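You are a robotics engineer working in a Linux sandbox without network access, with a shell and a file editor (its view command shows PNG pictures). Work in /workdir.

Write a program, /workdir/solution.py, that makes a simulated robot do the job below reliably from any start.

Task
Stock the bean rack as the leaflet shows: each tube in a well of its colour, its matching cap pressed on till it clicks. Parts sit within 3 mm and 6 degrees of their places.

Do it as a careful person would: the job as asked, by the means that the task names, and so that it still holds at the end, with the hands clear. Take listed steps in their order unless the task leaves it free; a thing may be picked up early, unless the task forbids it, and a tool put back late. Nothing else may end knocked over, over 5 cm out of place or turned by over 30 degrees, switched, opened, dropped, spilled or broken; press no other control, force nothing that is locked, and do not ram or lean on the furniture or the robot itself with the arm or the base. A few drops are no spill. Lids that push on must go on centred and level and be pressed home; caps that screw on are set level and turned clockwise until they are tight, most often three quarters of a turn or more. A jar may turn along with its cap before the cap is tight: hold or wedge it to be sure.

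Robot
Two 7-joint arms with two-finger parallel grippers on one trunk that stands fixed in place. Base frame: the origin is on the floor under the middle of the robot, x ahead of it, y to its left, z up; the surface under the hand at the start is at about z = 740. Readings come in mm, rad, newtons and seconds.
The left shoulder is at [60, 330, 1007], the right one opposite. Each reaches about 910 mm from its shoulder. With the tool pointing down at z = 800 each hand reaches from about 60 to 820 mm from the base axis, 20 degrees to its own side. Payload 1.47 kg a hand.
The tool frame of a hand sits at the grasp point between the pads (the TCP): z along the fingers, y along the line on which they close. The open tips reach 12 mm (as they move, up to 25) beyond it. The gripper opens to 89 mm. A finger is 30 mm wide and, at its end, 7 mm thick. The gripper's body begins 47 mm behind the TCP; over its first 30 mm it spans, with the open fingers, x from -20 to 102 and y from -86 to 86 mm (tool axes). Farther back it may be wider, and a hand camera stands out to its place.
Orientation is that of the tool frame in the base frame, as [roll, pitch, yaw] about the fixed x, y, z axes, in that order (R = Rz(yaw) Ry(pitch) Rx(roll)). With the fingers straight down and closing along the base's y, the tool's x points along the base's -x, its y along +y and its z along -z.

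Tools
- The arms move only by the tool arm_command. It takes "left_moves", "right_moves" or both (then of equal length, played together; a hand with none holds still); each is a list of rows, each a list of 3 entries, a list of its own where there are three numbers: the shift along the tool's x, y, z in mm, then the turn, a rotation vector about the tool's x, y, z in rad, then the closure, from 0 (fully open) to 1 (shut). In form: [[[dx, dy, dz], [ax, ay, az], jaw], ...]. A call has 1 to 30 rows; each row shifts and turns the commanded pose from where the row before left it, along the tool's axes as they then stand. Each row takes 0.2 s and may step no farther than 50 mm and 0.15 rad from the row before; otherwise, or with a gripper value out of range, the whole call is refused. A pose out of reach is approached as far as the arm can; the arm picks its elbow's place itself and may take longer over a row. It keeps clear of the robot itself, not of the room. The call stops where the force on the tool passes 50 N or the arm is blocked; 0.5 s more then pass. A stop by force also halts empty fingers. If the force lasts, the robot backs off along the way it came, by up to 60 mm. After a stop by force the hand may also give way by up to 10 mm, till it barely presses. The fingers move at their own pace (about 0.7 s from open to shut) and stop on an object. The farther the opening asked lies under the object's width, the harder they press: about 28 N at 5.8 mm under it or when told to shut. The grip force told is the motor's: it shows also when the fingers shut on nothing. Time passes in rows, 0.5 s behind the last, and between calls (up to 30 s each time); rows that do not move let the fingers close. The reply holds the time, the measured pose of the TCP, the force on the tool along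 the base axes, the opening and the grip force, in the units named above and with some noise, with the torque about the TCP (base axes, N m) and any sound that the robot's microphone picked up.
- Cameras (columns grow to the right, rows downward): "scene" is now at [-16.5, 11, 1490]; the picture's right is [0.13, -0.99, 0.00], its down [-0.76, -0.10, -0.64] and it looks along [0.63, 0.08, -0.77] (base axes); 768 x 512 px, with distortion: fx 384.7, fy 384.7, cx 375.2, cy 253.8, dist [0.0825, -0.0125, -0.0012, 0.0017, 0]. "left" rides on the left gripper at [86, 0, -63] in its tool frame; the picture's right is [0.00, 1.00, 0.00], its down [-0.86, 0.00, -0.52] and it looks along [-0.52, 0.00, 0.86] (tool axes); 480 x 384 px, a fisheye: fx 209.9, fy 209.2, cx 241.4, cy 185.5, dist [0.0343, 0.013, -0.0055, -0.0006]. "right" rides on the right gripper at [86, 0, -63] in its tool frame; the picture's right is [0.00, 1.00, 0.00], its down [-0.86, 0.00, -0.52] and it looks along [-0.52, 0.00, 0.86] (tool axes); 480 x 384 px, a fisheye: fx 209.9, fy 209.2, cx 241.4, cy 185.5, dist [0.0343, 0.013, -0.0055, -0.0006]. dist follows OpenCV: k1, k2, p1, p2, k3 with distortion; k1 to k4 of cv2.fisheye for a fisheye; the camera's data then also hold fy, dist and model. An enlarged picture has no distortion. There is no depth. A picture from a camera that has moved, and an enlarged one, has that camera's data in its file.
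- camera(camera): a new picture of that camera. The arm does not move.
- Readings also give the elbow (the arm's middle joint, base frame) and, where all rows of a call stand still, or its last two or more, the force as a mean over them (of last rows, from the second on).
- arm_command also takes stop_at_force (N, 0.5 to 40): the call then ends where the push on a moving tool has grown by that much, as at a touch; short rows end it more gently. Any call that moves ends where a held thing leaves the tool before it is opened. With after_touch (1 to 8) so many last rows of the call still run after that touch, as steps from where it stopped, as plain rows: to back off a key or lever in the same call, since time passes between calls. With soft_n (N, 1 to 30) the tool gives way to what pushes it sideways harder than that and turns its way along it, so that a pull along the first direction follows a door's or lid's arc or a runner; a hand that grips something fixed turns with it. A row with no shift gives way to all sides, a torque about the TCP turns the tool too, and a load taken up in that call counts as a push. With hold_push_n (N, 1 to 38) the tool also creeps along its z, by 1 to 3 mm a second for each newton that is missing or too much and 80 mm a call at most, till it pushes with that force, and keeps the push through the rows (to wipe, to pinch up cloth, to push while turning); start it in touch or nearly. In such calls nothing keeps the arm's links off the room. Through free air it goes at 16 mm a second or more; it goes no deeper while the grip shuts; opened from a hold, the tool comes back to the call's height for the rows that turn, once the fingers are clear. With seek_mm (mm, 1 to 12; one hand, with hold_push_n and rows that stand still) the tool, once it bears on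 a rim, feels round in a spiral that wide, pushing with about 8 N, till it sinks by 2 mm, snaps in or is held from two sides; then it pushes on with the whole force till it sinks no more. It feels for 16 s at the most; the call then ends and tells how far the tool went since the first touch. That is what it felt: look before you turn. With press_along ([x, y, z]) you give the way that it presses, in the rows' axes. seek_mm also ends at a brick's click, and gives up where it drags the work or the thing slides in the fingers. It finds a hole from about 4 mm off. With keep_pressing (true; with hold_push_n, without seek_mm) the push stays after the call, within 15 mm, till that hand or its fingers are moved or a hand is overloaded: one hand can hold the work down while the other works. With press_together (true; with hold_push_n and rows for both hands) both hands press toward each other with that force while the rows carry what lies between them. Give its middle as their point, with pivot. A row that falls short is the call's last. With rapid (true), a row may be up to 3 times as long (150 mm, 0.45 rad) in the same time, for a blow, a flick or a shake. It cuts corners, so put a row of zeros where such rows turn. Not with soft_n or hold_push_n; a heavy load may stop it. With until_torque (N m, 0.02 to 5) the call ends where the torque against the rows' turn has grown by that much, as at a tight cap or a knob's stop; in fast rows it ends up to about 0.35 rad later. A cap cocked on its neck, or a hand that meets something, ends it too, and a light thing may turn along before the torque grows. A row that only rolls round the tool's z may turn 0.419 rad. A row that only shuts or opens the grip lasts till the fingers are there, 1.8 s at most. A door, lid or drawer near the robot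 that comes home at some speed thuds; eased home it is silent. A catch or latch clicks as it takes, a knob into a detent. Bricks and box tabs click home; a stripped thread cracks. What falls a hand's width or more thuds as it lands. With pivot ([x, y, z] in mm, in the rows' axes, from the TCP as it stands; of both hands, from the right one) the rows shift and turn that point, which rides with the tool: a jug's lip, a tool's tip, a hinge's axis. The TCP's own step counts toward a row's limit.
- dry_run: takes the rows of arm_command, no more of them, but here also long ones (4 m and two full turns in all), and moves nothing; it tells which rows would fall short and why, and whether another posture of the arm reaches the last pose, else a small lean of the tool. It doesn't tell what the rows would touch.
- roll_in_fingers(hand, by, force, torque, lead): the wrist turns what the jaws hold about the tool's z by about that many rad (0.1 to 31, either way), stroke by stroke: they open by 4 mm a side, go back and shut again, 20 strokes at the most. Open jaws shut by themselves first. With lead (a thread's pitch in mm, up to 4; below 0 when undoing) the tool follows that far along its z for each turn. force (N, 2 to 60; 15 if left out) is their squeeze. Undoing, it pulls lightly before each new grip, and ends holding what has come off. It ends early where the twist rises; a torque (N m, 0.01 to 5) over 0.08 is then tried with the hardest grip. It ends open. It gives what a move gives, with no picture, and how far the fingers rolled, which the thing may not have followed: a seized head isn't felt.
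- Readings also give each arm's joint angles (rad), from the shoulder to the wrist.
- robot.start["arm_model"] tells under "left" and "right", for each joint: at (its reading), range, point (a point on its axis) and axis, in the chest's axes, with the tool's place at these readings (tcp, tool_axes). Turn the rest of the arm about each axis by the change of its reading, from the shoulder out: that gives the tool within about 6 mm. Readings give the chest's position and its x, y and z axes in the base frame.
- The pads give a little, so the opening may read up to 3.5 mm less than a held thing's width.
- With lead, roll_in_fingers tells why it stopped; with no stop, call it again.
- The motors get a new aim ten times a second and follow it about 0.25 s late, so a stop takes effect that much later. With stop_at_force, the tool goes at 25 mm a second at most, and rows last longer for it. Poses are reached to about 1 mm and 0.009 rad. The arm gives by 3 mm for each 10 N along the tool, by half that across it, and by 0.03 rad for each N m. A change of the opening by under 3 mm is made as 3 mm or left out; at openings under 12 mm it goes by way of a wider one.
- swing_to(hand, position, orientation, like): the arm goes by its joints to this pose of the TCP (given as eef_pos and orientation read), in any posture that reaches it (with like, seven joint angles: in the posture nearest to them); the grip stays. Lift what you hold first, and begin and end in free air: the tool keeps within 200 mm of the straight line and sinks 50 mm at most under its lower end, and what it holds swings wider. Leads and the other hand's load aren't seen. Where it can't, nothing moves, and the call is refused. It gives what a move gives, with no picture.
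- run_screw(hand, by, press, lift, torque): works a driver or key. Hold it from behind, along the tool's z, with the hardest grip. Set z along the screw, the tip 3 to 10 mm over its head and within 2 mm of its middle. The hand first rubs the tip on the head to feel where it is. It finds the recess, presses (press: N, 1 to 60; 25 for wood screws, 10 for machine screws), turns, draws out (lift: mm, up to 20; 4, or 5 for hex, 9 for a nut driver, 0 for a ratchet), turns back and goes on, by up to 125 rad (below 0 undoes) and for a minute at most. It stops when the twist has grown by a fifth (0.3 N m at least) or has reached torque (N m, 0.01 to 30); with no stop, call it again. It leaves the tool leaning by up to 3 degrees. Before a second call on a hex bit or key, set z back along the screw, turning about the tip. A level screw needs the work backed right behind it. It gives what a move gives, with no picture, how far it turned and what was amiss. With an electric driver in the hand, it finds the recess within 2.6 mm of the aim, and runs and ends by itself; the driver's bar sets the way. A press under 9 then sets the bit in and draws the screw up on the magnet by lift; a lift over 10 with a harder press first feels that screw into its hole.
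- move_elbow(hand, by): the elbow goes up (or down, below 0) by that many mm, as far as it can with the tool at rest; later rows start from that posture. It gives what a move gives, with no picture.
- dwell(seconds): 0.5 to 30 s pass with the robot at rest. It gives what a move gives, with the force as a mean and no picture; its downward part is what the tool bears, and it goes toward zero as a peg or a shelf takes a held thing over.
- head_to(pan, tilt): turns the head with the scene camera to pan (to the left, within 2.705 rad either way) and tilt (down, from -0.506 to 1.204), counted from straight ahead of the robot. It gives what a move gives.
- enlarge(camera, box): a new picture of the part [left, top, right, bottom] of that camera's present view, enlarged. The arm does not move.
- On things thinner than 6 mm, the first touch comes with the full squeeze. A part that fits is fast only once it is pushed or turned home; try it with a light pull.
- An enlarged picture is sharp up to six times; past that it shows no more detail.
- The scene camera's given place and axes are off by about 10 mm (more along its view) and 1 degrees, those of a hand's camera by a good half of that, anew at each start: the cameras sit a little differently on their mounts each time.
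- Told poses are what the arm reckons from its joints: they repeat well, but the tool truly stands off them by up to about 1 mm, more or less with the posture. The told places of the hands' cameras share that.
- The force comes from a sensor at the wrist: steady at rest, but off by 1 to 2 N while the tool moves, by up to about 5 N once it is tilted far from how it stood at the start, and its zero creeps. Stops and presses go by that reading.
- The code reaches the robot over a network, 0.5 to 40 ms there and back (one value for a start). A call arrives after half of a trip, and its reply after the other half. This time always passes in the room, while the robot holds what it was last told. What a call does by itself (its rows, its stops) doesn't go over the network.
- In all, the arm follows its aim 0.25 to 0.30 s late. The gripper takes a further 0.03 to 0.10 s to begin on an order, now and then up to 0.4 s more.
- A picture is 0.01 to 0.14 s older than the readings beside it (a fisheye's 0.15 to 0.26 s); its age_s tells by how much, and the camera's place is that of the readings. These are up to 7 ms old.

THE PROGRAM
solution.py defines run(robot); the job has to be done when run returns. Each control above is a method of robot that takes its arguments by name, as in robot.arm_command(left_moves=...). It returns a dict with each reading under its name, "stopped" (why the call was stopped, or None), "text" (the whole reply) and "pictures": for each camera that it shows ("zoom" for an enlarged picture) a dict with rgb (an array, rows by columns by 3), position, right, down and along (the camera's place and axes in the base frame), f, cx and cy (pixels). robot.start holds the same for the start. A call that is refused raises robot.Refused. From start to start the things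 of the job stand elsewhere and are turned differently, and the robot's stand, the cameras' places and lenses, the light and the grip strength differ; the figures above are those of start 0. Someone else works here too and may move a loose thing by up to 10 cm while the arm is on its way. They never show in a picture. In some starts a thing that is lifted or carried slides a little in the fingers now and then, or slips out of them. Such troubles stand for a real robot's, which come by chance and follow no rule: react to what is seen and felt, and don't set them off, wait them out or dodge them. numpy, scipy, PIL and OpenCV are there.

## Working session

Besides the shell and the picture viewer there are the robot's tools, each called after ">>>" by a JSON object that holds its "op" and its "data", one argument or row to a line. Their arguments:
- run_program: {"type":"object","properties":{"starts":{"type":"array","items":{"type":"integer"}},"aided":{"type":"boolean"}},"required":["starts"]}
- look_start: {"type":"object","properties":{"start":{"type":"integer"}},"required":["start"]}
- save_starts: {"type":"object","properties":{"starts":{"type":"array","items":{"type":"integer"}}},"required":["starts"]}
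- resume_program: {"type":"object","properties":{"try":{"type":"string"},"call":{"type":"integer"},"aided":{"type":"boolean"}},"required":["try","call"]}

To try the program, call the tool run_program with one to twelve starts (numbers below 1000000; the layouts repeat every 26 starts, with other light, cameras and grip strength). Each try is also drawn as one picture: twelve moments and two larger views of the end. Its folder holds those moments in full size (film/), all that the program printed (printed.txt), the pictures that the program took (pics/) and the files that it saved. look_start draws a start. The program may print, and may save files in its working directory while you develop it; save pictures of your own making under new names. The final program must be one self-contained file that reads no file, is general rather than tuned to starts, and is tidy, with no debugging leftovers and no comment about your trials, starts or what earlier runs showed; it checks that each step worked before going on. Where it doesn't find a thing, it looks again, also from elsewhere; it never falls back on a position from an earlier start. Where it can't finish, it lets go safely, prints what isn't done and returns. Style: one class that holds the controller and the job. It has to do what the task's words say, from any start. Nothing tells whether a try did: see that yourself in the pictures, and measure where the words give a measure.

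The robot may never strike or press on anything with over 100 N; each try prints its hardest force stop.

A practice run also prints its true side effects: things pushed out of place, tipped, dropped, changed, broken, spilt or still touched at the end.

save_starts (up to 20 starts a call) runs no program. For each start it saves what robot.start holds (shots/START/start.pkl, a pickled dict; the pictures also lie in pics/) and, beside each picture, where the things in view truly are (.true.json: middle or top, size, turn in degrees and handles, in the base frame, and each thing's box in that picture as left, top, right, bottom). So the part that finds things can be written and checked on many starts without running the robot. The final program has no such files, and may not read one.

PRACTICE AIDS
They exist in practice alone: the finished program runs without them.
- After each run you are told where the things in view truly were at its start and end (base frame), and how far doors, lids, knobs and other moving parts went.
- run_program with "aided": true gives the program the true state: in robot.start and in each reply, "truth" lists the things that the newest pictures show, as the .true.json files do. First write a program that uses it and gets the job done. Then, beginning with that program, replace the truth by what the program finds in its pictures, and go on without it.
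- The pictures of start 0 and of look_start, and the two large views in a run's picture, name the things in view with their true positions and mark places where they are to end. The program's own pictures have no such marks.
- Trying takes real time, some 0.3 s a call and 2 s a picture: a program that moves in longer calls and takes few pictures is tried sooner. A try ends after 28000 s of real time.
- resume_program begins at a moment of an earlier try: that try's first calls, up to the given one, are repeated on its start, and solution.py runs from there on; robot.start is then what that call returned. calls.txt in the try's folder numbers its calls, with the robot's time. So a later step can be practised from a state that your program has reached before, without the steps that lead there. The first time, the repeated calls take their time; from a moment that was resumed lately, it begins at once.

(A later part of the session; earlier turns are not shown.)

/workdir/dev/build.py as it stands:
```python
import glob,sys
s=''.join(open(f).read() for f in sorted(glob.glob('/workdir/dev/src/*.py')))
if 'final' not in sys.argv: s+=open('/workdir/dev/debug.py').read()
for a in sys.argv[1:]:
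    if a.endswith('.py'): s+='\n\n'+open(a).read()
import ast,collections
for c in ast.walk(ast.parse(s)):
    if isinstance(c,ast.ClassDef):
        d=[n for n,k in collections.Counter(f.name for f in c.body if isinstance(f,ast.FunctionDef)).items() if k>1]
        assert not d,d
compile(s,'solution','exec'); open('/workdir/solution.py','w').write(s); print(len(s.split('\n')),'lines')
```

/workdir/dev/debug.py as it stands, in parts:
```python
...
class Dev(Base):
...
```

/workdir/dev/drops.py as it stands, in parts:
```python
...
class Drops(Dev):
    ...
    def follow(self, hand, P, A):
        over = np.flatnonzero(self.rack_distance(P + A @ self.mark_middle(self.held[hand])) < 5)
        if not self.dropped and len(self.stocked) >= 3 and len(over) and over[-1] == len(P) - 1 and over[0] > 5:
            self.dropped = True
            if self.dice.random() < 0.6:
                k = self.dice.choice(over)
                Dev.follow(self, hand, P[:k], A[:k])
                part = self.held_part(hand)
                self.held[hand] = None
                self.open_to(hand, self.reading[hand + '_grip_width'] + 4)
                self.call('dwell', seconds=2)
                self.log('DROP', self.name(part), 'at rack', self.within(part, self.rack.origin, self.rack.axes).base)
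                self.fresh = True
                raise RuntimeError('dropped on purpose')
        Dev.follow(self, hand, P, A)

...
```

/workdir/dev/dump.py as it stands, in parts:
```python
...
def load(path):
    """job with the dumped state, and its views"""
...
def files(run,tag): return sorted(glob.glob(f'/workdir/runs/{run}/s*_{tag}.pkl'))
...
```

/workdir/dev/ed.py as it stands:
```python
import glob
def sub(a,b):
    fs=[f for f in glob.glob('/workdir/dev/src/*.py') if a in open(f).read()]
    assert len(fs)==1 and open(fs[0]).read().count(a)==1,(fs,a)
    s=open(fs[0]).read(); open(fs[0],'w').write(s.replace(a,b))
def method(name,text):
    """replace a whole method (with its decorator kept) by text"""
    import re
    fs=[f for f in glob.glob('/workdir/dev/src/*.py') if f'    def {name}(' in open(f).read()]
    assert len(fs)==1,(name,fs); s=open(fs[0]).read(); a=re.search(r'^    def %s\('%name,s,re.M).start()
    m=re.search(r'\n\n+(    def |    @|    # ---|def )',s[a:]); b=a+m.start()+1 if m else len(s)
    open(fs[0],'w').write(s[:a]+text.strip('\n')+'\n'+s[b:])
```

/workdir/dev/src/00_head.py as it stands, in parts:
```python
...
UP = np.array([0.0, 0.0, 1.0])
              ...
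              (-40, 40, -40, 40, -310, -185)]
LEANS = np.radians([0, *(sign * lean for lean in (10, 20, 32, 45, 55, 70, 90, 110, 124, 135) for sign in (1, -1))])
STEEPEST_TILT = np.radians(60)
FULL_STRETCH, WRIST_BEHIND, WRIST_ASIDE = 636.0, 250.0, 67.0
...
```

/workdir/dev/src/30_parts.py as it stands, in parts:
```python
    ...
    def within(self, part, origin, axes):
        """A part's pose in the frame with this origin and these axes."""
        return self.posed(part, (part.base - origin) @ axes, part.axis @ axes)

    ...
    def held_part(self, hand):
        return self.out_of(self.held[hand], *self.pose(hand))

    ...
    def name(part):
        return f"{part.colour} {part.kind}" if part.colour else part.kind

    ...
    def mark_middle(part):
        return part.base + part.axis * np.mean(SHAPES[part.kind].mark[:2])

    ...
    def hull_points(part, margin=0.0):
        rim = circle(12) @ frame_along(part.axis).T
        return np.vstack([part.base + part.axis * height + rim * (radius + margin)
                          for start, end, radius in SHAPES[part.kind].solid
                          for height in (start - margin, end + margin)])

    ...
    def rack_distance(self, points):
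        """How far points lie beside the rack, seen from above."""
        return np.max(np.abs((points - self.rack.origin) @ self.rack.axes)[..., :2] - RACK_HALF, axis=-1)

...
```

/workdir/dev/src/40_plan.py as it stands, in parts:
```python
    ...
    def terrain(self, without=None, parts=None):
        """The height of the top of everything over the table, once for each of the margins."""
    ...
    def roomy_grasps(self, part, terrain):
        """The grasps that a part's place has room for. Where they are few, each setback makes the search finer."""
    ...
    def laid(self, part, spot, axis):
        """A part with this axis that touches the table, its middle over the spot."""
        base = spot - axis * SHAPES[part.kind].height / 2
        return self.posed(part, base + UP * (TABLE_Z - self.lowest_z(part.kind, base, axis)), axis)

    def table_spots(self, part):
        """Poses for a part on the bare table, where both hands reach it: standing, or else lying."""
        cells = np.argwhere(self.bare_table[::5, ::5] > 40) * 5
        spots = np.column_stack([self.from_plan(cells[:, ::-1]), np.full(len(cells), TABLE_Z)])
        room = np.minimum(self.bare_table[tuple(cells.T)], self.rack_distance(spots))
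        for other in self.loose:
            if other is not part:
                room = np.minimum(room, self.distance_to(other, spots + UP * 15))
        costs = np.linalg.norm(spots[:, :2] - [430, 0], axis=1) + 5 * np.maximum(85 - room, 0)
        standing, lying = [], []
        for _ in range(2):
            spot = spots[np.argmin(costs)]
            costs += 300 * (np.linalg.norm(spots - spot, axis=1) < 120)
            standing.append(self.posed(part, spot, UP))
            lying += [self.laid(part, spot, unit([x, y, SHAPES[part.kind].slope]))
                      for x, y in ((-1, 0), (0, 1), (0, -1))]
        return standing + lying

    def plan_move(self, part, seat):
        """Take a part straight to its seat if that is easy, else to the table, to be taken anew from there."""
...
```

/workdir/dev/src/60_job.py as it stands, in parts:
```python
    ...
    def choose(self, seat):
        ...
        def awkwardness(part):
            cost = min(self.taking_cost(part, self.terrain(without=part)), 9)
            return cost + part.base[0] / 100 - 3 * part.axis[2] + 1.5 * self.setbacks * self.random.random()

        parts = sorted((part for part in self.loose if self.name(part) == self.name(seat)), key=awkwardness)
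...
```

>>> {"op": "run_program", "data": {
  "starts": [105,107,110,111,113,115],
  "aided": true
}}

```text
start 105: the program ran to its end; ended at 3264 s after 2561 calls; force stops 0; side effects: none; picture: runs/039_start105/film.png
truly, at the start (base frame, mm): tube rack middle [599.0, 147.0, 763.0], turned 3.0 degrees; bean tube middle [631.0, 454.0, 799.0], turned -91.0 degrees; bean tube middle [677.0, 500.0, 799.0], turned 166.0 degrees; bean tube middle [462.0, 552.0, 755.0], turned -94.0 degrees; bean tube middle [724.0, 349.0, 799.0], turned 154.0 degrees; bean tube middle [602.0, 505.0, 799.0], turned 129.0 degrees; bean tube middle [722.0, 628.0, 755.0], turned 180.0 degrees; bean tube middle [543.0, 283.0, 755.0], turned 176.0 degrees; dosing funnel middle [442.0, -110.0, 763.0], turned 116.0 degrees; bean mister middle [531.0, 433.0, 796.0], turned 86.0 degrees; tube cap middle [647.0, -102.0, 758.0], turned -11.0 degrees; tube cap middle [620.0, -217.0, 758.0], turned -55.0 degrees; tube cap middle [548.0, -23.0, 758.0], turned 172.0 degrees; tube cap middle [546.0, -227.0, 756.0], turned 43.0 degrees; tube cap middle [716.0, -221.0, 754.0], turned -132.0 degrees; tube cap middle [664.0, -41.0, 758.0], turned -5.0 degrees
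truly, at the end (base frame, mm): tube rack middle [599.0, 147.0, 763.0], turned 3.0 degrees; bean tube middle [517.0, 169.0, 817.0], turned -91.0 degrees; bean tube middle [571.0, 173.0, 817.0], turned 137.0 degrees; bean tube middle [625.0, 176.0, 817.0], turned 32.0 degrees; bean tube middle [678.0, 180.0, 817.0], turned 139.0 degrees; bean tube middle [547.0, 116.0, 799.0], turned -66.0 degrees; bean tube middle [601.0, 119.0, 799.0], turned -61.0 degrees; bean tube middle [749.0, 182.0, 755.0], turned 4.0 degrees; dosing funnel middle [442.0, -110.0, 763.0], turned 116.0 degrees; bean mister middle [531.0, 433.0, 796.0], turned 86.0 degrees; tube cap middle [678.0, 180.0, 862.0], turned -11.0 degrees; tube cap middle [571.0, 173.0, 862.0], turned -175.0 degrees; tube cap middle [654.0, 122.0, 778.0], turned 117.0 degrees; tube cap middle [517.0, 169.0, 862.0], turned -162.0 degrees; tube cap middle [625.0, 176.0, 862.0], turned -15.0 degrees; tube cap middle [699.0, -114.0, 758.0], turned -17.0 degrees

start 107: the program ran to its end; ended at 3350 s after 2443 calls; force stops 0; side effects: cellar tube4 on the floor; cellar mister on the floor; picture: runs/039_start107/film.png
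truly, at the start (base frame, mm): tube rack middle [688.0, 11.0, 763.0], turned -3.0 degrees; bean tube middle [617.0, 212.0, 799.0], turned 116.0 degrees; bean tube middle [745.0, 368.0, 799.0], turned 25.0 degrees; bean tube middle [681.0, 482.0, 755.0], turned -179.0 degrees; bean tube middle [779.0, 108.0, 755.0], turned 36.0 degrees; bean tube middle [764.0, 201.0, 799.0], turned 77.0 degrees; bean tube middle [528.0, 412.0, 755.0], turned 91.0 degrees; bean tube middle [748.0, 262.0, 799.0], turned 180.0 degrees; dosing funnel middle [560.0, -249.0, 763.0], turned -26.0 degrees; bean mister middle [628.0, 299.0, 796.0], turned 37.0 degrees; tube cap middle [809.0, -172.0, 758.0], turned -131.0 degrees; tube cap middle [727.0, -155.0, 758.0], turned -84.0 degrees; tube cap middle [710.0, -332.0, 758.0], turned -90.0 degrees; tube cap middle [591.0, -378.0, 753.0], turned 177.0 degrees; tube cap middle [640.0, -151.0, 758.0], turned -2.0 degrees; tube cap middle [772.0, -334.0, 758.0], turned 39.0 degrees
truly, at the end (base frame, mm): tube rack middle [644.0, 2.0, 763.0], turned -25.0 degrees; bean tube middle [582.0, 61.0, 817.0], turned 100.0 degrees; bean tube middle [631.0, 39.0, 817.0], turned -3.0 degrees; bean tube middle [680.0, 15.0, 817.0], turned -13.0 degrees; bean tube middle [633.0, -23.0, 799.0], turned -58.0 degrees; bean tube middle [229.0, -294.0, 15.0], turned 110.0 degrees; bean tube middle [729.0, -6.0, 817.0], turned 12.0 degrees; bean tube middle [682.0, -46.0, 799.0], turned 120.0 degrees; dosing funnel middle [560.0, -249.0, 763.0], turned -26.0 degrees; bean mister middle [360.0, 333.0, 15.0], turned 107.0 degrees; tube cap middle [582.0, 61.0, 862.0], turned -10.0 degrees; tube cap middle [631.0, 39.0, 862.0], turned -143.0 degrees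; tube cap middle [710.0, -332.0, 758.0], turned -90.0 degrees; tube cap middle [633.0, -23.0, 844.0], turned -57.0 degrees; tube cap middle [680.0, 15.0, 862.0], turned 56.0 degrees; tube cap middle [729.0, -6.0, 862.0], turned 81.0 degrees

start 110: the program ran to its end; ended at 3050 s after 2178 calls; force stops 0; side effects: none; picture: runs/039_start110/film.png
truly, at the start (base frame, mm): tube rack middle [551.0, 62.0, 763.0], turned 179.0 degrees; bean tube middle [735.0, 536.0, 755.0], turned -6.0 degrees; bean tube middle [784.0, 305.0, 755.0], turned -91.0 degrees; bean tube middle [509.0, 451.0, 799.0], turned -34.0 degrees; bean tube middle [562.0, 359.0, 799.0], turned -60.0 degrees; bean tube middle [563.0, 540.0, 755.0], turned 1.0 degrees; bean tube middle [609.0, 288.0, 799.0], turned 27.0 degrees; bean tube middle [643.0, 373.0, 799.0], turned 86.0 degrees; dosing funnel middle [466.0, -200.0, 760.0], turned 81.0 degrees; bean mister middle [502.0, 329.0, 796.0], turned -26.0 degrees; tube cap middle [711.0, -229.0, 758.0], turned -14.0 degrees; tube cap middle [627.0, -146.0, 758.0], turned 171.0 degrees; tube cap middle [593.0, -295.0, 758.0], turned -101.0 degrees; tube cap middle [545.0, -122.0, 758.0], turned 13.0 degrees; tube cap middle [714.0, -302.0, 758.0], turned -85.0 degrees; tube cap middle [680.0, -103.0, 758.0], turned 6.0 degrees
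truly, at the end (base frame, mm): tube rack middle [551.0, 62.0, 763.0], turned 179.0 degrees; bean tube middle [552.0, 90.0, 799.0], turned 2.0 degrees; bean tube middle [497.0, 91.0, 799.0], turned -127.0 degrees; bean tube middle [524.0, 35.0, 817.0], turned 154.0 degrees; bean tube middle [631.0, 33.0, 817.0], turned -86.0 degrees; bean tube middle [606.0, 89.0, 799.0], turned 149.0 degrees; bean tube middle [470.0, 35.0, 817.0], turned -2.0 degrees; bean tube middle [578.0, 34.0, 817.0], turned 56.0 degrees; dosing funnel middle [444.0, 92.0, 773.0], turned -169.0 degrees; bean mister middle [659.0, 88.0, 796.0], turned -9.0 degrees; tube cap middle [470.0, 35.0, 862.0], turned -88.0 degrees; tube cap middle [504.0, 66.0, 803.0], turned -157.0 degrees; tube cap middle [606.0, 89.0, 844.0], turned 126.0 degrees; tube cap middle [631.0, 33.0, 862.0], turned -16.0 degrees; tube cap middle [524.0, 35.0, 862.0], turned -40.0 degrees; tube cap middle [552.0, 90.0, 844.0], turned 83.0 degrees

start 111: the program ran to its end; ended at 3740 s after 2735 calls; force stops 0; side effects: cellar cap6 on the floor; picture: runs/039_start111/film.png
truly, at the start (base frame, mm): tube rack middle [594.0, 150.0, 763.0], turned 138.0 degrees; bean tube middle [641.0, 586.0, 755.0], turned -4.0 degrees; bean tube middle [659.0, 517.0, 799.0], turned 22.0 degrees; bean tube middle [540.0, 482.0, 799.0], turned -90.0 degrees; bean tube middle [680.0, 338.0, 799.0], turned -90.0 degrees; bean tube middle [570.0, 345.0, 799.0], turned 89.0 degrees; bean tube middle [782.0, 414.0, 755.0], turned 89.0 degrees; bean tube middle [441.0, 324.0, 755.0], turned 90.0 degrees; dosing funnel middle [524.0, -155.0, 773.0], turned -103.0 degrees; bean mister middle [536.0, 411.0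, 796.0], turned 159.0 degrees; tube cap middle [693.0, -150.0, 758.0], turned 28.0 degrees; tube cap middle [727.0, -216.0, 758.0], turned -36.0 degrees; tube cap middle [619.0, -231.0, 758.0], turned -86.0 degrees; tube cap middle [519.0, -262.0, 758.0], turned 23.0 degrees; tube cap middle [501.0, -58.0, 755.0], turned 39.0 degrees; tube cap middle [704.0, -57.0, 758.0], turned 103.0 degrees
truly, at the end (base frame, mm): tube rack middle [594.0, 150.0, 763.0], turned 138.0 degrees; bean tube middle [515.0, 183.0, 817.0], turned 163.0 degrees; bean tube middle [596.0, 111.0, 817.0], turned -7.0 degrees; bean tube middle [653.0, 135.0, 799.0], turned -59.0 degrees; bean tube middle [636.0, 75.0, 817.0], turned -118.0 degrees; bean tube middle [556.0, 147.0, 817.0], turned 16.0 degrees; bean tube middle [612.0, 170.0, 799.0], turned -120.0 degrees; bean tube middle [572.0, 206.0, 799.0], turned -132.0 degrees; dosing funnel middle [525.0, -155.0, 773.0], turned -103.0 degrees; bean mister middle [536.0, 411.0, 796.0], turned 159.0 degrees; tube cap middle [636.0, 75.0, 862.0], turned 162.0 degrees; tube cap middle [596.0, 111.0, 862.0], turned 63.0 degrees; tube cap middle [567.0, 73.0, 749.0], turned -32.0 degrees; tube cap middle [515.0, 183.0, 862.0], turned 142.0 degrees; tube cap middle [556.0, 147.0, 862.0], turned 175.0 degrees; tube cap middle [589.0, 45.0, 749.0], turned 178.0 degrees

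start 113: the program ran to its end; ended at 2860 s after 2060 calls; force stops 0; side effects: none; picture: runs/039_start113/film.png
truly, at the start (base frame, mm): tube rack middle [608.0, -34.0, 763.0], turned -9.0 degrees; bean tube middle [572.0, 258.0, 799.0], turned 114.0 degrees; bean tube middle [492.0, 378.0, 755.0], turned -97.0 degrees; bean tube middle [597.0, 330.0, 799.0], turned -94.0 degrees; bean tube middle [681.0, 157.0, 799.0], turned -36.0 degrees; bean tube middle [603.0, 157.0, 799.0], turned -26.0 degrees; bean tube middle [848.0, 417.0, 755.0], turned 174.0 degrees; bean tube middle [640.0, 427.0, 755.0], turned -1.0 degrees; dosing funnel middle [591.0, -295.0, 773.0], turned 61.0 degrees; bean mister middle [754.0, 146.0, 796.0], turned 169.0 degrees; tube cap middle [759.0, -324.0, 758.0], turned 95.0 degrees; tube cap middle [615.0, -210.0, 758.0], turned -13.0 degrees; tube cap middle [648.0, -428.0, 755.0], turned -68.0 degrees; tube cap middle [667.0, -348.0, 758.0], turned -24.0 degrees; tube cap middle [729.0, -400.0, 758.0], turned -105.0 degrees; tube cap middle [763.0, -199.0, 755.0], turned 4.0 degrees
truly, at the end (base frame, mm): tube rack middle [609.0, -34.0, 763.0], turned -9.0 degrees; bean tube middle [534.0, 6.0, 817.0], turned 96.0 degrees; bean tube middle [587.0, -2.0, 817.0], turned 176.0 degrees; bean tube middle [551.0, -53.0, 799.0], turned 70.0 degrees; bean tube middle [693.0, -20.0, 817.0], turned -52.0 degrees; bean tube middle [640.0, -11.0, 817.0], turned -55.0 degrees; bean tube middle [604.0, -62.0, 799.0], turned -133.0 degrees; bean tube middle [657.0, -71.0, 799.0], turned -108.0 degrees; dosing funnel middle [391.0, 20.0, 763.0], turned -136.0 degrees; bean mister middle [498.0, -45.0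, 796.0], turned -172.0 degrees; tube cap middle [710.0, -80.0, 777.0], turned 154.0 degrees; tube cap middle [657.0, -71.0, 844.0], turned -87.0 degrees; tube cap middle [640.0, -11.0, 862.0], turned 53.0 degrees; tube cap middle [534.0, 6.0, 862.0], turned 80.0 degrees; tube cap middle [551.0, -53.0, 844.0], turned 80.0 degrees; tube cap middle [693.0, -20.0, 862.0], turned 111.0 degrees

start 115: the program ran to its end; ended at 3595 s after 2713 calls; force stops 0; side effects: cellar tube2 on the floor; picture: runs/039_start115/film.png
truly, at the start (base frame, mm): tube rack middle [706.0, 34.0, 763.0], turned -92.0 degrees; bean tube middle [684.0, 482.0, 755.0], turned -178.0 degrees; bean tube middle [767.0, 477.0, 755.0], turned -180.0 degrees; bean tube middle [766.0, 331.0, 799.0], turned -127.0 degrees; bean tube middle [686.0, 345.0, 799.0], turned 7.0 degrees; bean tube middle [672.0, 275.0, 799.0], turned 98.0 degrees; bean tube middle [568.0, 211.0, 799.0], turned -127.0 degrees; bean tube middle [607.0, 320.0, 799.0], turned 115.0 degrees; dosing funnel middle [494.0, -233.0, 763.0], turned -136.0 degrees; bean mister middle [498.0, 377.0, 755.0], turned -89.0 degrees; tube cap middle [758.0, -259.0, 758.0], turned 93.0 degrees; tube cap middle [676.0, -142.0, 756.0], turned 97.0 degrees; tube cap middle [660.0, -332.0, 758.0], turned -90.0 degrees; tube cap middle [682.0, -262.0, 758.0], turned -64.0 degrees; tube cap middle [730.0, -332.0, 758.0], turned -90.0 degrees; tube cap middle [730.0, -188.0, 758.0], turned -90.0 degrees
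truly, at the end (base frame, mm): tube rack middle [706.0, 34.0, 763.0], turned -92.0 degrees; bean tube middle [678.0, 35.0, 799.0], turned 42.0 degrees; bean tube middle [481.0, -1.0, 789.0], turned -56.0 degrees; bean tube middle [205.0, -260.0, 15.0], turned -18.0 degrees; bean tube middle [732.0, -47.0, 817.0], turned -24.0 degrees; bean tube middle [734.0, 6.0, 817.0], turned 40.0 degrees; bean tube middle [737.0, 114.0, 817.0], turned -128.0 degrees; bean tube middle [736.0, 60.0, 817.0], turned 41.0 degrees; dosing funnel middle [494.0, -233.0, 763.0], turned -136.0 degrees; bean mister middle [498.0, 377.0, 755.0], turned -89.0 degrees; tube cap middle [737.0, 114.0, 862.0], turned 63.0 degrees; tube cap middle [736.0, 60.0, 862.0], turned -143.0 degrees; tube cap middle [734.0, 6.0, 862.0], turned -30.0 degrees; tube cap middle [691.0, 77.0, 777.0], turned 58.0 degrees; tube cap middle [730.0, -332.0, 758.0], turned -90.0 degrees; tube cap middle [732.0, -47.0, 862.0], turned -35.0 degrees
```

```bash
cd /workdir/runs; rm -rf 039*/pics; for d in 039*; do echo "== $d"; grep -E "DROP|ONRACK|FAIL|RESULT.*(False|setbacks [1-9])|END|Traceback" $d/out.txt | grep -v "on purpose" | cut -c1-130; done
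```

```text
== 039_start105
 269  333.7 DROP green tube at rack [ 31.93  48.66 162.9 ]
 383  491.5 RESULT tube 2 True setbacks 1
 571  717.6 DROP blue cap at rack [-27.53   9.18 167.16]
 679  866.8 FAIL cap 1 the fingers met something on their way to the blue cap
 826 1054.5 RESULT cap 1 True setbacks 2
 854 1093.3 DROP green cap at rack [ 25.7  -25.06 163.64]
 864 1098.6 ONRACK tube cap [ 25.22 -25.32  36.  ] tilt 0 [626. 123. 776.]
 991 1260.9 RESULT cap 2 True setbacks 1
1049 1352.1 DROP green tube at rack [-57.62 -60.64  84.9 ]
1059 1357.4 ONRACK bean tube [-145.39  -82.51   15.  ] tilt 90 [459.  56. 755.]
1059 1357.4 ONRACK tube cap [ 25.21 -25.3   36.  ] tilt 0 [626. 123. 776.]
1168 1509.7 RESULT tube 5 True setbacks 1
1262 1649.7 DROP red tube at rack [ -9.46 -55.03 145.8 ]
1272 1655.8 ONRACK tube cap [ 25.19 -25.36  36.  ] tilt 0 [626. 123. 776.]
1460 1909.9 FAIL tube 6 the red tube is not in its seat
1470 1916.6 ONRACK tube cap [ 36.1  -25.96  36.  ] tilt 0 [637. 123. 776.]
1576 2061.8 RESULT tube 6 True setbacks 2
1667 2179.4 DROP blue tube at rack [ 55.84 -58.63  86.6 ]
1677 2184.6 ONRACK tube cap [ 36.09 -25.94  36.  ] tilt 0 [637. 123. 776.]
1894 2447.0 FAIL tube 7 the tube does not go in at well 7
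1907 2460.3 ONRACK tube cap [ 35.23 -24.85  36.  ] tilt 0 [636. 124. 776.]
1928 2486.0 ONRACK tube cap [ 35.2 -24.9  36. ] tilt 0 [636. 124. 776.]
2095 2683.1 FAIL tube 7 the tube does not go in at well 7
2120 2709.5 ONRACK tube cap [ 35.17 -26.81  36.  ] tilt 0 [636. 122. 776.]
2250 2860.2 FAIL tube 7 the blue tube is not in its seat
2250 2860.2 RESULT tube 7 False setbacks 3
2262 2869.7 FAIL cap 5 no room to take a green cap
2272 2877.8 ONRACK bean tube [151.42  26.65  15.  ] tilt 90 [749. 182. 755.]
2272 2877.8 ONRACK tube cap [ 53.15 -27.84  38.  ] tilt 59 [654. 122. 778.]
2359 2987.2 FAIL cap 5 no room to take a green cap
2369 2998.7 ONRACK bean tube [151.44  26.44  15.  ] tilt 90 [749. 182. 755.]
2369 2998.7 ONRACK tube cap [ 53.1  -27.92  38.  ] tilt 59 [654. 122. 778.]
2461 3111.6 FAIL cap 5 no room to take a green cap
2471 3127.2 ONRACK bean tube [151.43  26.4   15.  ] tilt 90 [749. 182. 755.]
2471 3127.2 ONRACK tube cap [ 53.08 -27.93  38.  ] tilt 59 [654. 122. 778.]
2560 3247.3 FAIL cap 5 no room to take a green cap
2560 3247.3 RESULT cap 5 False setbacks 3
2561 3264.0 END
== 039_start107
 435  595.0 DROP green tube at rack [ 28.76  61.58 153.59]
 554  766.2 RESULT tube 2 True setbacks 1
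 614  859.9 DROP red cap at rack [-82.59  62.35 161.1 ]
 624  865.7 ONRACK tube cap [-85.97  63.57  18.  ] tilt 90 [594.  96. 758.]
 711  987.5 RESULT cap 0 True setbacks 1
 804 1101.8 DROP blue cap at rack [-13.16 -60.03 145.  ]
 814 1108.0 ONRACK tube cap [-85.94  63.63  18.  ] tilt 90 [594.  96. 758.]
 900 1229.6 RESULT cap 1 True setbacks 1
1028 1411.7 DROP green tube at rack [-55.23 -51.91  86.67]
1038 1417.2 ONRACK tube cap [-86.01  63.46  18.  ] tilt 90 [594.  96. 758.]
1112 1526.6 FAIL tube 5 no green tube in view
1122 1538.1 ONRACK tube cap [-85.99  63.58  18.  ] tilt 90 [594.  96. 758.]
1199 1651.9 FAIL tube 5 no green tube in view
1209 1669.1 ONRACK tube cap [-85.97  63.59  18.  ] tilt 90 [594.  96. 758.]
1286 1784.8 FAIL tube 5 no green tube in view
1286 1784.8 RESULT tube 5 False setbacks 3
1483 2092.3 FAIL cap 6 no red cap in view
1493 2097.9 ONRACK tube cap [-85.94  63.81  18.  ] tilt 90 [594.  96. 758.]
1569 2192.0 FAIL cap 6 no red cap in view
1579 2200.7 ONRACK tube cap [-85.95  63.7   18.  ] tilt 90 [594.  96. 758.]
1718 2421.6 DROP red cap at rack [  0.26 -39.44 164.24]
1931 2700.8 RESULT cap 6 True setbacks 3
1944 2712.0 FAIL cap 7 no room to take a blue cap
2156 3022.0 RESULT cap 7 True setbacks 1
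2184 3063.5 DROP mister at rack [-134.72  -29.56  135.33]
2269 3158.6 FAIL mister 4 no mister in view
2355 3252.4 FAIL mister 4 no mister in view
2441 3345.0 FAIL mister 4 no mister in view
2441 3345.0 RESULT mister 4 False setbacks 3
2442 3350.3 END
== 039_start110
 270  334.6 DROP green tube at rack [ 35.93  -0.73 160.79]
 405  518.7 RESULT tube 2 True setbacks 1
 497  632.7 DROP red cap at rack [ 79.01  42.26 164.27]
 599  759.8 RESULT cap 3 True setbacks 1
 690  872.0 DROP green cap at rack [ 25.89  34.96 168.17]
 700  878.3 ONRACK tube cap [-95.53  74.66   9.  ] tilt 180 [646. -14. 749.]
 789  992.5 RESULT cap 2 True setbacks 1
 837 1070.1 FAIL tube 5 the green tube is no longer where it was
 847 1082.5 ONRACK tube cap [-95.46  74.74   9.  ] tilt 180 [646. -14. 749.]
 936 1223.7 DROP green tube at rack [-53.09 -29.42  99.7 ]
 946 1229.8 ONRACK bean tube [-53.15  -2.62  64.  ] tilt 43 [605.  64. 804.]
 946 1229.8 ONRACK bean tube [-23.7   28.91  78.  ] tilt 4 [575.  33. 818.]
 946 1229.8 ONRACK tube cap [-95.53  74.64   9.  ] tilt 180 [646. -14. 749.]
1067 1412.5 RESULT tube 5 True setbacks 2
1158 1556.4 DROP red tube at rack [ -0.27 -29.25  99.43]
1168 1562.0 ONRACK bean tube [ -6.97 -14.84  68.  ] tilt 21 [559.  77. 808.]
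1168 1562.0 ONRACK tube cap [-95.61  74.56   9.  ] tilt 180 [646. -14. 749.]
1278 1722.5 RESULT tube 6 True setbacks 1
1375 1871.3 DROP blue tube at rack [121.46 -27.46 100.8 ]
1385 1876.8 ONRACK bean tube [122.27 -26.46  77.  ] tilt 0 [430.  91. 817.]
1385 1876.8 ONRACK tube cap [-95.59  74.63   9.  ] tilt 180 [646. -14. 749.]
1459 1976.7 RESULT tube 7 True setbacks 1
1713 2333.9 DROP red cap at rack [  0.48 -34.71 165.04]
1877 2553.1 RESULT cap 6 True setbacks 1
1907 2597.3 DROP blue cap at rack [ 54.75 -17.2  168.68]
1917 2603.5 ONRACK tube cap [47.88 -2.85 63.  ] tilt 83 [504.  66. 803.]
1967 2691.8 FAIL cap 7 no room to take a blue cap
1977 2715.3 ONRACK tube cap [47.86 -2.81 63.  ] tilt 83 [504.  66. 803.]
2027 2816.0 FAIL cap 7 no room to take a blue cap
2037 2846.9 ONRACK tube cap [47.86 -2.83 63.  ] tilt 83 [504.  66. 803.]
2075 2902.5 FAIL cap 7 no room to take a blue cap
2075 2902.5 RESULT cap 7 False setbacks 3
2178 3049.9 END
== 039_start111
 308  387.3 DROP green tube at rack [ 33.65  46.   163.83]
 393  502.2 RESULT tube 2 True setbacks 1
 422  547.1 DROP red cap at rack [-84.88  39.69 164.4 ]
 521  669.0 RESULT cap 0 True setbacks 1
 548  712.5 DROP red cap at rack [ 75.62  39.02 162.39]
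 558  718.3 ONRACK tube cap [-103.42   77.34    9.  ] tilt 180 [620.  23. 749.]
 712  944.5 RESULT cap 3 True setbacks 1
 740  986.8 DROP blue cap at rack [-29.51  43.13 167.78]
 750  992.6 ONRACK tube cap [-103.36   77.4     9.  ] tilt 180 [620.  23. 749.]
 858 1172.5 FAIL cap 1 the blue cap slipped out of the fingers
 868 1177.7 ONRACK tube cap [-103.38   77.36    9.  ] tilt 180 [620.  23. 749.]
1011 1367.4 RESULT cap 1 True setbacks 2
1035 1401.7 FAIL cap 2 the green cap slipped out of the fingers
1045 1407.4 ONRACK tube cap [-103.44   77.28    9.  ] tilt 180 [620.  23. 749.]
1154 1578.2 DROP green cap at rack [ 24.61  41.26 168.49]
1164 1584.6 ONRACK tube cap [-36.95  74.98   9.  ] tilt 180 [572.  69. 749.]
1164 1584.6 ONRACK tube cap [-103.39   77.34    9.  ] tilt 180 [620.  23. 749.]
1373 1908.2 RESULT cap 2 True setbacks 2
1433 1993.2 DROP green tube at rack [-56.42  31.72 168.14]
1443 1998.7 ONRACK tube cap [-30.64  75.31   9.  ] tilt 180 [567.  73. 749.]
1443 1998.7 ONRACK tube cap [-65.71  81.51   9.  ] tilt 180 [589.  45. 749.]
1598 2219.8 RESULT tube 5 True setbacks 1
1694 2367.8 DROP red tube at rack [ -0.61  56.03 168.09]
1704 2373.7 ONRACK tube cap [-30.6   75.32   9.  ] tilt 180 [567.  73. 749.]
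1704 2373.7 ONRACK tube cap [-65.66  81.57   9.  ] tilt 180 [589.  45. 749.]
1859 2604.3 RESULT tube 6 True setbacks 1
1950 2753.9 DROP blue tube at rack [ 52.7   40.44 167.97]
1960 2759.7 ONRACK tube cap [-30.55  75.43   9.  ] tilt 180 [567.  73. 749.]
1960 2759.7 ONRACK tube cap [-65.6  81.7   9. ] tilt 180 [589.  45. 749.]
2116 2976.3 RESULT tube 7 True setbacks 1
2129 2984.8 FAIL cap 5 no room to take a green cap
2139 2991.3 ONRACK tube cap [-30.61  75.4    9.  ] tilt 180 [567.  73. 749.]
2139 2991.3 ONRACK tube cap [-65.67  81.65   9.  ] tilt 180 [589.  45. 749.]
2233 3095.6 FAIL cap 5 no room to take a green cap
2243 3105.1 ONRACK tube cap [-30.56  75.41   9.  ] tilt 180 [567.  73. 749.]
2243 3105.1 ONRACK tube cap [-65.61  81.7    9.  ] tilt 180 [589.  45. 749.]
2331 3221.5 FAIL cap 5 no room to take a green cap
2341 3233.8 ONRACK tube cap [-30.54  75.4    9.  ] tilt 180 [567.  73. 749.]
2341 3233.8 ONRACK tube cap [-65.59  81.7    9.  ] tilt 180 [589.  45. 749.]
2429 3345.8 FAIL cap 5 no room to take a green cap
2429 3345.8 RESULT cap 5 False setbacks 3
2441 3365.5 FAIL cap 6 no room to take a red cap
2451 3374.4 ONRACK tube cap [-30.52  75.41   9.  ] tilt 180 [567.  73. 749.]
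2451 3374.4 ONRACK tube cap [-65.57  81.71   9.  ] tilt 180 [589.  45. 749.]
2540 3479.8 FAIL cap 6 no room to take a red cap
2550 3490.7 ONRACK tube cap [-30.52  75.41   9.  ] tilt 180 [567.  73. 749.]
2550 3490.7 ONRACK tube cap [-65.57  81.71   9.  ] tilt 180 [589.  45. 749.]
2638 3605.1 FAIL cap 6 no room to take a red cap
2648 3618.9 ONRACK tube cap [-30.53  75.42   9.  ] tilt 180 [567.  73. 749.]
2648 3618.9 ONRACK tube cap [-65.57  81.72   9.  ] tilt 180 [589.  45. 749.]
2734 3727.6 FAIL cap 6 no room to take a red cap
2734 3727.6 RESULT cap 6 False setbacks 3
2735 3739.7 END
== 039_start113
 338  418.9 DROP green tube at rack [ 28.8   50.07 160.82]
 419  530.2 RESULT tube 2 True setbacks 1
 448  579.2 DROP red cap at rack [-77.78 -27.67 162.47]
 458  585.1 ONRACK tube cap [-77.47 -28.93  36.  ] tilt 0 [527. -50. 776.]
 542  696.5 RESULT cap 0 True setbacks 1
 573  738.8 DROP red cap at rack [ 99.38 -37.57 156.19]
 583  744.0 ONRACK tube cap [108.84 -28.5   37.  ] tilt 87 [711. -80. 777.]
 710  916.7 RESULT cap 3 True setbacks 1
1240 1644.4 DROP green cap at rack [-56.76 -47.79 154.78]
1250 1649.6 ONRACK tube cap [108.76 -28.74  37.  ] tilt 87 [711. -80. 777.]
1339 1763.2 RESULT cap 5 True setbacks 1
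1351 1774.4 FAIL cap 6 no room to take a red cap
1361 1788.0 ONRACK tube cap [108.77 -28.66  37.  ] tilt 87 [711. -80. 777.]
1398 1845.4 FAIL cap 6 no room to take a red cap
1408 1864.5 ONRACK tube cap [108.67 -28.76  37.  ] tilt 87 [711. -80. 777.]
1445 1922.1 FAIL cap 6 no room to take a red cap
1455 1957.3 ONRACK tube cap [108.69 -28.8   37.  ] tilt 87 [711. -80. 777.]
1492 2015.8 FAIL cap 6 no room to take a red cap
1492 2015.8 RESULT cap 6 False setbacks 3
1665 2257.2 DROP funnel at rack [108.24 -29.53 149.15]
1675 2262.8 ONRACK tube cap [108.79 -28.38  37.  ] tilt 86 [711. -80. 777.]
1795 2455.2 FAIL funnel 8 something is in the way of well 8
1808 2468.4 ONRACK tube cap [108.87 -28.71  37.  ] tilt 86 [711. -80. 777.]
1827 2492.3 ONRACK tube cap [108.69 -28.79  37.  ] tilt 86 [711. -80. 777.]
1931 2662.7 FAIL funnel 8 something is in the way of well 8
1950 2683.5 ONRACK tube cap [108.75 -28.83  37.  ] tilt 86 [711. -80. 777.]
2050 2840.3 FAIL funnel 8 something is in the way of well 8
2050 2840.3 RESULT funnel 8 False setbacks 3
2060 2859.9 END
== 039_start115
 340  425.3 DROP red cap at rack [-79.33  22.91 163.45]
 350  430.9 ONRACK tube cap [-60.96 -47.36  37.  ] tilt 180 [660.  97. 777.]
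 395  504.8 FAIL cap 0 the red cap is no longer where it was
 406  512.9 ONRACK tube cap [-60.98 -47.51  37.  ] tilt 180 [660.  97. 777.]
 526  671.7 RESULT cap 0 True setbacks 2
 653  829.9 DROP blue cap at rack [-17.57 -42.28 151.61]
 663  835.4 ONRACK tube cap [-61.04 -47.23  37.  ] tilt 180 [660.  97. 777.]
 779  996.7 RESULT cap 1 True setbacks 1
 875 1116.5 DROP green tube at rack [-57.71 -57.17  85.02]
 885 1121.5 ONRACK tube cap [-42.16 -16.04  37.  ] tilt 180 [691.  77. 777.]
 961 1243.6 FAIL tube 5 no green tube in view
 971 1265.4 ONRACK tube cap [-42.14 -16.1   37.  ] tilt 180 [691.  77. 777.]
1047 1372.7 FAIL tube 5 no green tube in view
1057 1393.5 ONRACK tube cap [-42.14 -16.1   37.  ] tilt 180 [691.  77. 777.]
1133 1510.1 FAIL tube 5 no green tube in view
1133 1510.1 RESULT tube 5 False setbacks 3
1195 1626.8 DROP red tube at rack [  0.76 -59.49 136.81]
1205 1631.7 ONRACK tube cap [-42.11 -16.11  37.  ] tilt 180 [691.  77. 777.]
1416 1938.7 FAIL tube 6 something is in the way of well 6
1429 1951.7 ONRACK tube cap [-42.14 -16.21  37.  ] tilt 180 [691.  77. 777.]
1447 1976.2 ONRACK tube cap [-42.13 -16.18  37.  ] tilt 180 [691.  77. 777.]
1685 2279.2 FAIL tube 6 the tube does not go in at well 6
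1708 2307.1 ONRACK tube cap [-42.1  -16.16  37.  ] tilt 180 [691.  77. 777.]
1870 2530.4 RESULT tube 6 True setbacks 3
1964 2675.7 DROP blue tube at rack [ 43.67 -58.62 145.23]
1974 2681.5 ONRACK tube cap [-42.07 -16.23  37.  ] tilt 180 [691.  77. 777.]
2212 2989.1 FAIL tube 7 the blue tube cannot be put down as it is held
2224 3001.5 ONRACK tube cap [-42.01 -16.23  37.  ] tilt 180 [691.  77. 777.]
2242 3026.3 ONRACK tube cap [-41.99 -16.32  37.  ] tilt 180 [691.  77. 777.]
2452 3274.9 FAIL tube 7 the blue tube cannot be put down as it is held
2469 3296.2 ONRACK tube cap [-41.93 -16.34  37.  ] tilt 180 [691.  77. 777.]
2697 3568.6 FAIL tube 7 the tube does not go in at well 7
2697 3568.6 RESULT tube 7 False setbacks 3
2713 3594.6 END
```

```bash
cd /workdir/runs; grep -E "DROP|survey|slipped|thud|take " 039_start111/out.txt | sed -n 8,45p | cut -c1-150; grep -B3 "slipped" 039_start111/out.txt | grep follow | cut -c1-170; cd ../dev; cat > t54.py <<'E'
from dump import *
import sys
for run,n in [('039_start105',2560),('039_start105',864),('039_start110',2075),('039_start111',2734),('039_start113',1492),('039_start113',583),('039_start115',406),('039_start115',1047),('039_start107',1944),('039_start107',1569)]:
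    f=[f for f in sorted(files(run,'fail')+files(run,'survey')) if int(f.split('/s')[-1][:4])>=n][0]
    J,V=load(f); J.setbacks=1; print(f, len(J.loose)+len(J.stocked))
    for p in J.loose:
        if J.rack_distance(J.mark_middle(p))<30 or (n==1944 and J.name(p)=='blue cap'):
            q=J.within(p,J.rack.origin,J.rack.axes); t=time.time()
            g=J.roomy_grasps(p,J.terrain(without=p)); pl=g and J.plan_move(p,None)
            print('   ',J.name(p),J.mark_middle(q),q.axis,p.base,getattr(p,'shares',0),len(g),pl and (pl.cost,pl.goal.axis),'%.0fs'%(time.time()-t))
E
python3 t54.py
```

```text
 308  387.3    ! dwell None ['heard: thud']
 308  387.3 DROP green tube at rack [ 33.65  46.   163.83]
 343  414.3 survey 13 + 3 boards 2 9 cpu 222 rss 386
 356  453.7 take left cost 0.2 lean 0 tilt 0 lift 39 base [ 0.   0.  92.6] -> [556. 147. 768.] [0. 0. 1.]
 406  518.9 take right cost 2.1 lean 10 tilt 10 lift 39 base [-1.5  0.  26.7] -> [636.  74. 854.] [0. 0. 1.]
 421  544.6    ! arm_command None ['heard: thud']
 422  547.1 DROP red cap at rack [-84.88  39.69 164.4 ]
 457  571.1 survey 12 + 4 boards 2 9 cpu 308 rss 386
 469  609.6 take right cost 3.6 lean 10 tilt 10 lift 39 base [-6.5  0.  28.7] -> [637.  74. 854.] [0. 0. 1.]
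 533  682.6 take right cost 3.2 lean 10 tilt 10 lift 39 base [-6.5  0.  28.7] -> [515. 183. 854.] [0. 0. 1.]
 547  710.0    ! arm_command None ['heard: thud']
 548  712.5 DROP red cap at rack [ 75.62  39.02 162.39]
 583  738.0 survey 11 + 5 boards 2 9 cpu 393 rss 394
 596  779.1 take left cost 4.3 lean -90 tilt 25 lift 43 base [ 8.5  0.  20.4] -> [408. -20. 758.] [-1.  0.  0.]
 628  838.0 take right cost 8.9 lean 55 tilt 35 lift 39 base [-17.    0.   27.7] -> [400. -20. 740.] [0. 0. 1.]
 661  890.3 take left cost 1.5 lean 0 tilt 0 lift 39 base [ 0.   0.  26.9] -> [515. 183. 854.] [0. 0. 1.]
 725  959.6 take right cost 2.9 lean 10 tilt 10 lift 40 base [-6.5  0.  28.7] -> [596. 111. 854.] [0. 0. 1.]
 739  984.2    ! arm_command None ['heard: thud']
 740  986.8    ! dwell None ['heard: thud, thud']
 740  986.8 DROP blue cap at rack [-29.51  43.13 167.78]
 831 1126.3 survey 9 + 6 boards 2 9 cpu 545 rss 394
 844 1148.5 take right cost 3.3 lean -10 tilt 10 lift 39 base [ 6.5  0.  28.7] -> [596. 111. 854.] [0. 0. 1.]
 858 1172.5    ! arm_command stopped in row 8 (right hand): the held thing left the tool; the commanded pose is now the measured one ['heard: thud']
 858 1172.5 FAIL cap 1 the blue cap slipped out of the fingers
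Setback: the blue cap slipped out of the fingers
 945 1284.6 survey 9 + 6 boards 2 9 cpu 631 rss 394
 957 1302.2 take right cost 3.1 lean 10 tilt 10 lift 39 base [-6.5  0.  28.7] -> [596. 111. 854.] [0. 0. 1.]
1023 1380.0 take left cost 1.8 lean -10 tilt 12 lift 39 base [ 6.5  0.  28.7] -> [410. -20. 740.] [0. 0. 1.]
1034 1400.5    ! arm_command stopped in row 9 (left hand): the held thing left the tool; the commanded pose is now the measured one ['heard: thud']
1035 1401.7 FAIL cap 2 the green cap slipped out of the fingers
Setback: the green cap slipped out of the fingers
1126 1527.6 survey 8 + 7 boards 2 9 cpu 749 rss 409
1139 1550.3 take right cost 3.5 lean 0 tilt 0 lift 39 base [ 0.   0.  26.9] -> [556. 147. 854.] [0. 0. 1.]
1153 1575.6    ! arm_command None ['heard: thud']
1154 1578.2 DROP green cap at rack [ 24.61  41.26 168.49]
1242 1705.3 survey 8 + 7 boards 2 9 cpu 871 rss 409
1255 1738.2 take right cost 8.5 lean -124 tilt 56 lift 56 base [-3.   0.  18.1] -> [378. -40. 758.] [-1.  0.  0.]
1288 1795.8 take left cost 8.6 lean 55 tilt 35 lift 39 base [-17.    0.   27.7] -> [370. -40. 740.] [0. 0. 1.]
 858 1172.5     follow dt 2.2 z 135 135 168 168 err [  50.63 -198.22  -32.13] at [646.1 -86.6 905.5] q3 -0.03
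/workdir/runs/039_start105/s2560_fail.pkl 15
    green cap [ 53.5  -28.18  37.93] [ 0.84 -0.03  0.53] [647.42 121.63 773.5 ] [0.68 0.87] 0 [] 7s
/workdir/runs/039_start105/s0889_survey.pkl 16
    green cap [ 26.34 -24.89  36.84] [-0. -0.  1.] [627.1  123.49 768.54] [0.6  0.9  0.86] 31 (np.float64(4.157499395710457), array([0., 0., 1.])) 2s
/workdir/runs/039_start110/s2075_fail.pkl 16
    blue cap [48.65 -2.76 66.64] [-0.39  0.91  0.12] [500.09  73.57 805.65] [0.83 0.48] 0 [] 10s
/workdir/runs/039_start111/s2734_fail.pkl 15
    red cap [-65.73  81.15   8.7 ] [ 0.  0. -1.] [589.49  45.32 757.  ] [0.76 1.  ] 0 [] 3s
    green cap [-29.91  74.91   8.7 ] [-0.  0. -1.] [566.88  73.78 757.  ] [0.45 0.87] 0 [] 4s
/workdir/runs/039_start113/s1492_fail.pkl 16
    red cap [107.53 -28.67  37.88] [0.28 0.96 0.  ] [706.32 -87.19 777.88] [0.94 0.63] 0 [] 11s
/workdir/runs/039_start113/s0608_survey.pkl 16
    red cap [108.08 -27.29  37.83] [0.26 0.96 0.08] [707.01 -86.21 777.18] [0.63 0.74 0.58] 30 (np.float64(4.436829837401774), array([-1.,  0.,  0.])) 3s
/workdir/runs/039_start115/s0431_survey.pkl 16
    red cap [-60.82 -47.16  36.44] [ 0.  0. -1.] [660.35  96.83 784.74] [0.97 0.96 0.96] 24 (np.float64(9.791651050282479), array([-1.,  0.,  0.])) 4s
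/workdir/runs/039_start115/s1047_fail.pkl 15
    red cap [-42.14 -16.73  36.53] [-0. -0. -1.] [690.37  77.01 784.83] [1.   0.95 0.99] 21 (np.float64(12.596380370447875), array([-1.,  0.,  0.])) 6s
    blue cap [ 15.32 -37.89  36.1 ] [-0. -0.  1.] [667.87  20.06 767.8 ] [0.9  0.12 0.39] 33 (np.float64(3.737243141573918), array([0., 0., 1.])) 2s
/workdir/runs/039_start107/s1944_fail.pkl 15
    blue cap [-19.76 -75.18   8.7 ] [-0.  0. -1.] [596.33 -58.75 757.  ] [0.96 1.  ] 8 None 7s
/workdir/runs/039_start107/s1569_fail.pkl 14
    blue cap [-19.49 -75.54   8.7 ] [ 0.  0. -1.] [596.23 -58.37 757.  ] [0.93 0.67 1.  ] 8 None 9s
```

```bash
cd /workdir/dev && python3 - <<'E'
from ed import *
sub('''LEANS = np.radians([0, *(sign * lean for lean in (10, 20, 32, 45, 55, 70, 90, 110, 124, 135) for sign in (1, -1))])
''','''LEANS = np.radians([0, *np.kron([10, 20, 32, 45, 55, 70, 90, 110, 124, 135, 148, 160, 172], [1, -1])])
''')
sub('''where both hands reach it: standing, or else lying."""''','''where both hands reach it: standing, else lying, else upside down."""''')
sub('''        return standing + lying
''','''        return standing + lying + [self.laid(part, standing[0].base, -UP)]
''')
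sub('''            return cost + part.base[0] / 100 - 3 * part.axis[2] + 1.5 * self.setbacks * self.random.random()
''','''            urgency = 14 * (self.rack_distance(self.hull_points(part)).min() < 15) / max(self.setbacks, 1)
            return cost - urgency + part.base[0] / 100 - 3 * part.axis[2] + 1.5 * self.setbacks * self.random.random()
''')
E
python3 t54.py; cat > t55.py <<'E'
from dump import *
for d in sorted(glob.glob('/workdir/runs/0[13][2-7]_*')):
    fs=files(os.path.basename(d),'survey')
    if not fs: continue
    try: J,V=load(fs[0])
    except Exception as e: continue
    print(os.path.basename(d),[(J.name(p),round(float(J.rack_distance(J.hull_points(p)).min()))) for p in J.loose if J.rack_distance(J.hull_points(p)).min()<30])
E
python3 t55.py
```

```text
/workdir/runs/039_start105/s2560_fail.pkl 15
    green cap [ 53.5  -28.18  37.93] [ 0.84 -0.03  0.53] [647.42 121.63 773.5 ] [0.68 0.87] 0 [] 7s
/workdir/runs/039_start105/s0889_survey.pkl 16
    green cap [ 26.34 -24.89  36.84] [-0. -0.  1.] [627.1  123.49 768.54] [0.6  0.9  0.86] 31 (np.float64(4.17982702864844), array([0., 0., 1.])) 2s
/workdir/runs/039_start110/s2075_fail.pkl 16
    blue cap [48.65 -2.76 66.64] [-0.39  0.91  0.12] [500.09  73.57 805.65] [0.83 0.48] 0 [] 9s
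/workdir/runs/039_start111/s2734_fail.pkl 15
    red cap [-65.73  81.15   8.7 ] [ 0.  0. -1.] [589.49  45.32 757.  ] [0.76 1.  ] 1 (np.float64(8.54752795163871), array([-0., -0., -1.])) 13s
    green cap [-29.91  74.91   8.7 ] [-0.  0. -1.] [566.88  73.78 757.  ] [0.45 0.87] 0 [] 6s
/workdir/runs/039_start113/s1492_fail.pkl 16
    red cap [107.53 -28.67  37.88] [0.28 0.96 0.  ] [706.32 -87.19 777.88] [0.94 0.63] 0 [] 9s
/workdir/runs/039_start113/s0608_survey.pkl 16
    red cap [108.08 -27.29  37.83] [0.26 0.96 0.08] [707.01 -86.21 777.18] [0.63 0.74 0.58] 42 (np.float64(4.398351727972533), array([-1.,  0.,  0.])) 3s
/workdir/runs/039_start115/s0431_survey.pkl 16
    red cap [-60.82 -47.16  36.44] [ 0.  0. -1.] [660.35  96.83 784.74] [0.97 0.96 0.96] 41 (np.float64(11.929104422239188), array([-1.,  0.,  0.])) 2s
/workdir/runs/039_start115/s1047_fail.pkl 15
    red cap [-42.14 -16.73  36.53] [-0. -0. -1.] [690.37  77.01 784.83] [1.   0.95 0.99] 21 (np.float64(12.936419375155655), array([-1.,  0.,  0.])) 5s
    blue cap [ 15.32 -37.89  36.1 ] [-0. -0.  1.] [667.87  20.06 767.8 ] [0.9  0.12 0.39] 33 (np.float64(3.957161264395344), array([0., 0., 1.])) 1s
/workdir/runs/039_start107/s1944_fail.pkl 15
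    blue cap [-19.76 -75.18   8.7 ] [-0.  0. -1.] [596.33 -58.75 757.  ] [0.96 1.  ] 23 (np.float64(3.7050070549165843), array([-0., -0., -1.])) 10s
/workdir/runs/039_start107/s1569_fail.pkl 14
    blue cap [-19.49 -75.54   8.7 ] [ 0.  0. -1.] [596.23 -58.37 757.  ] [0.93 0.67 1.  ] 21 (np.float64(13.17191845032485), array([0., 1., 0.])) 5s
012_start0 [('red tube', 17)]
012_start11 [('blue cap', 19)]
012_start7 []
013_start3 [('red tube', -3)]
013_start30 [('blue tube', -43)]
013_start9 []
014_start11 [('blue cap', 19)]
014_start12 [('red tube', 3)]
014_start3 [('red tube', -3)]
014_start30 [('blue tube', -43)]
014_start6 []
014_start9 []
015_start13 [('blue tube', 26)]
015_start14 []
015_start15 [('green tube', 18)]
015_start16 [('green tube', 10)]
015_start17 [('green tube', 26)]
015_start18 [('red tube', 14)]
016_start14 []
016_start19 []
016_start20 []
016_start21 [('red tube', -3), ('blue tube', 12)]
016_start22 [('red tube', 21)]
016_start23 [('red tube', 0)]
017_start24 [('mister', 11)]
017_start25 []
017_start55 [('red tube', -3)]
017_start58 []
017_start61 []
017_start63 [('blue cap', 20)]
032_start78 [('red tube', 17)]
032_start80 []
032_start83 []
032_start86 [('red cap', 18)]
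032_start88 [('red cap', 27), ('red tube', -30)]
032_start90 [('red tube', 2)]
033_start104 [('red tube', 17)]
033_start91 [('blue tube', 24)]
033_start93 [('green tube', 17)]
033_start94 [('green tube', 9)]
033_start95 [('green tube', 26)]
033_start96 [('red tube', 14)]
035_start105 []
037_start105 [('blue tube', -56)]
```

```bash
cd /workdir/dev && python3 - <<'E'
s=open('drops.py').read()
a=s.index("        over = np.flatnonzero"); b=s.index("                part = self.held_part(hand)")
s=s[:a]+'''        if not self.dropped:
            if self.dice.random() < 0.45:
                self.dropped = True
                k = int(max(self.dice.uniform(-0.15, 1) * len(P), 3))
                Dev.follow(self, hand, P[:k], A[:k])
'''+s[b:]
s=s.replace("'at rack', self.within","part.base, 'at rack', self.within")
open('drops2.py','w').write(s)
E
python3 build.py drops2.py
```

```text
2139 lines
```

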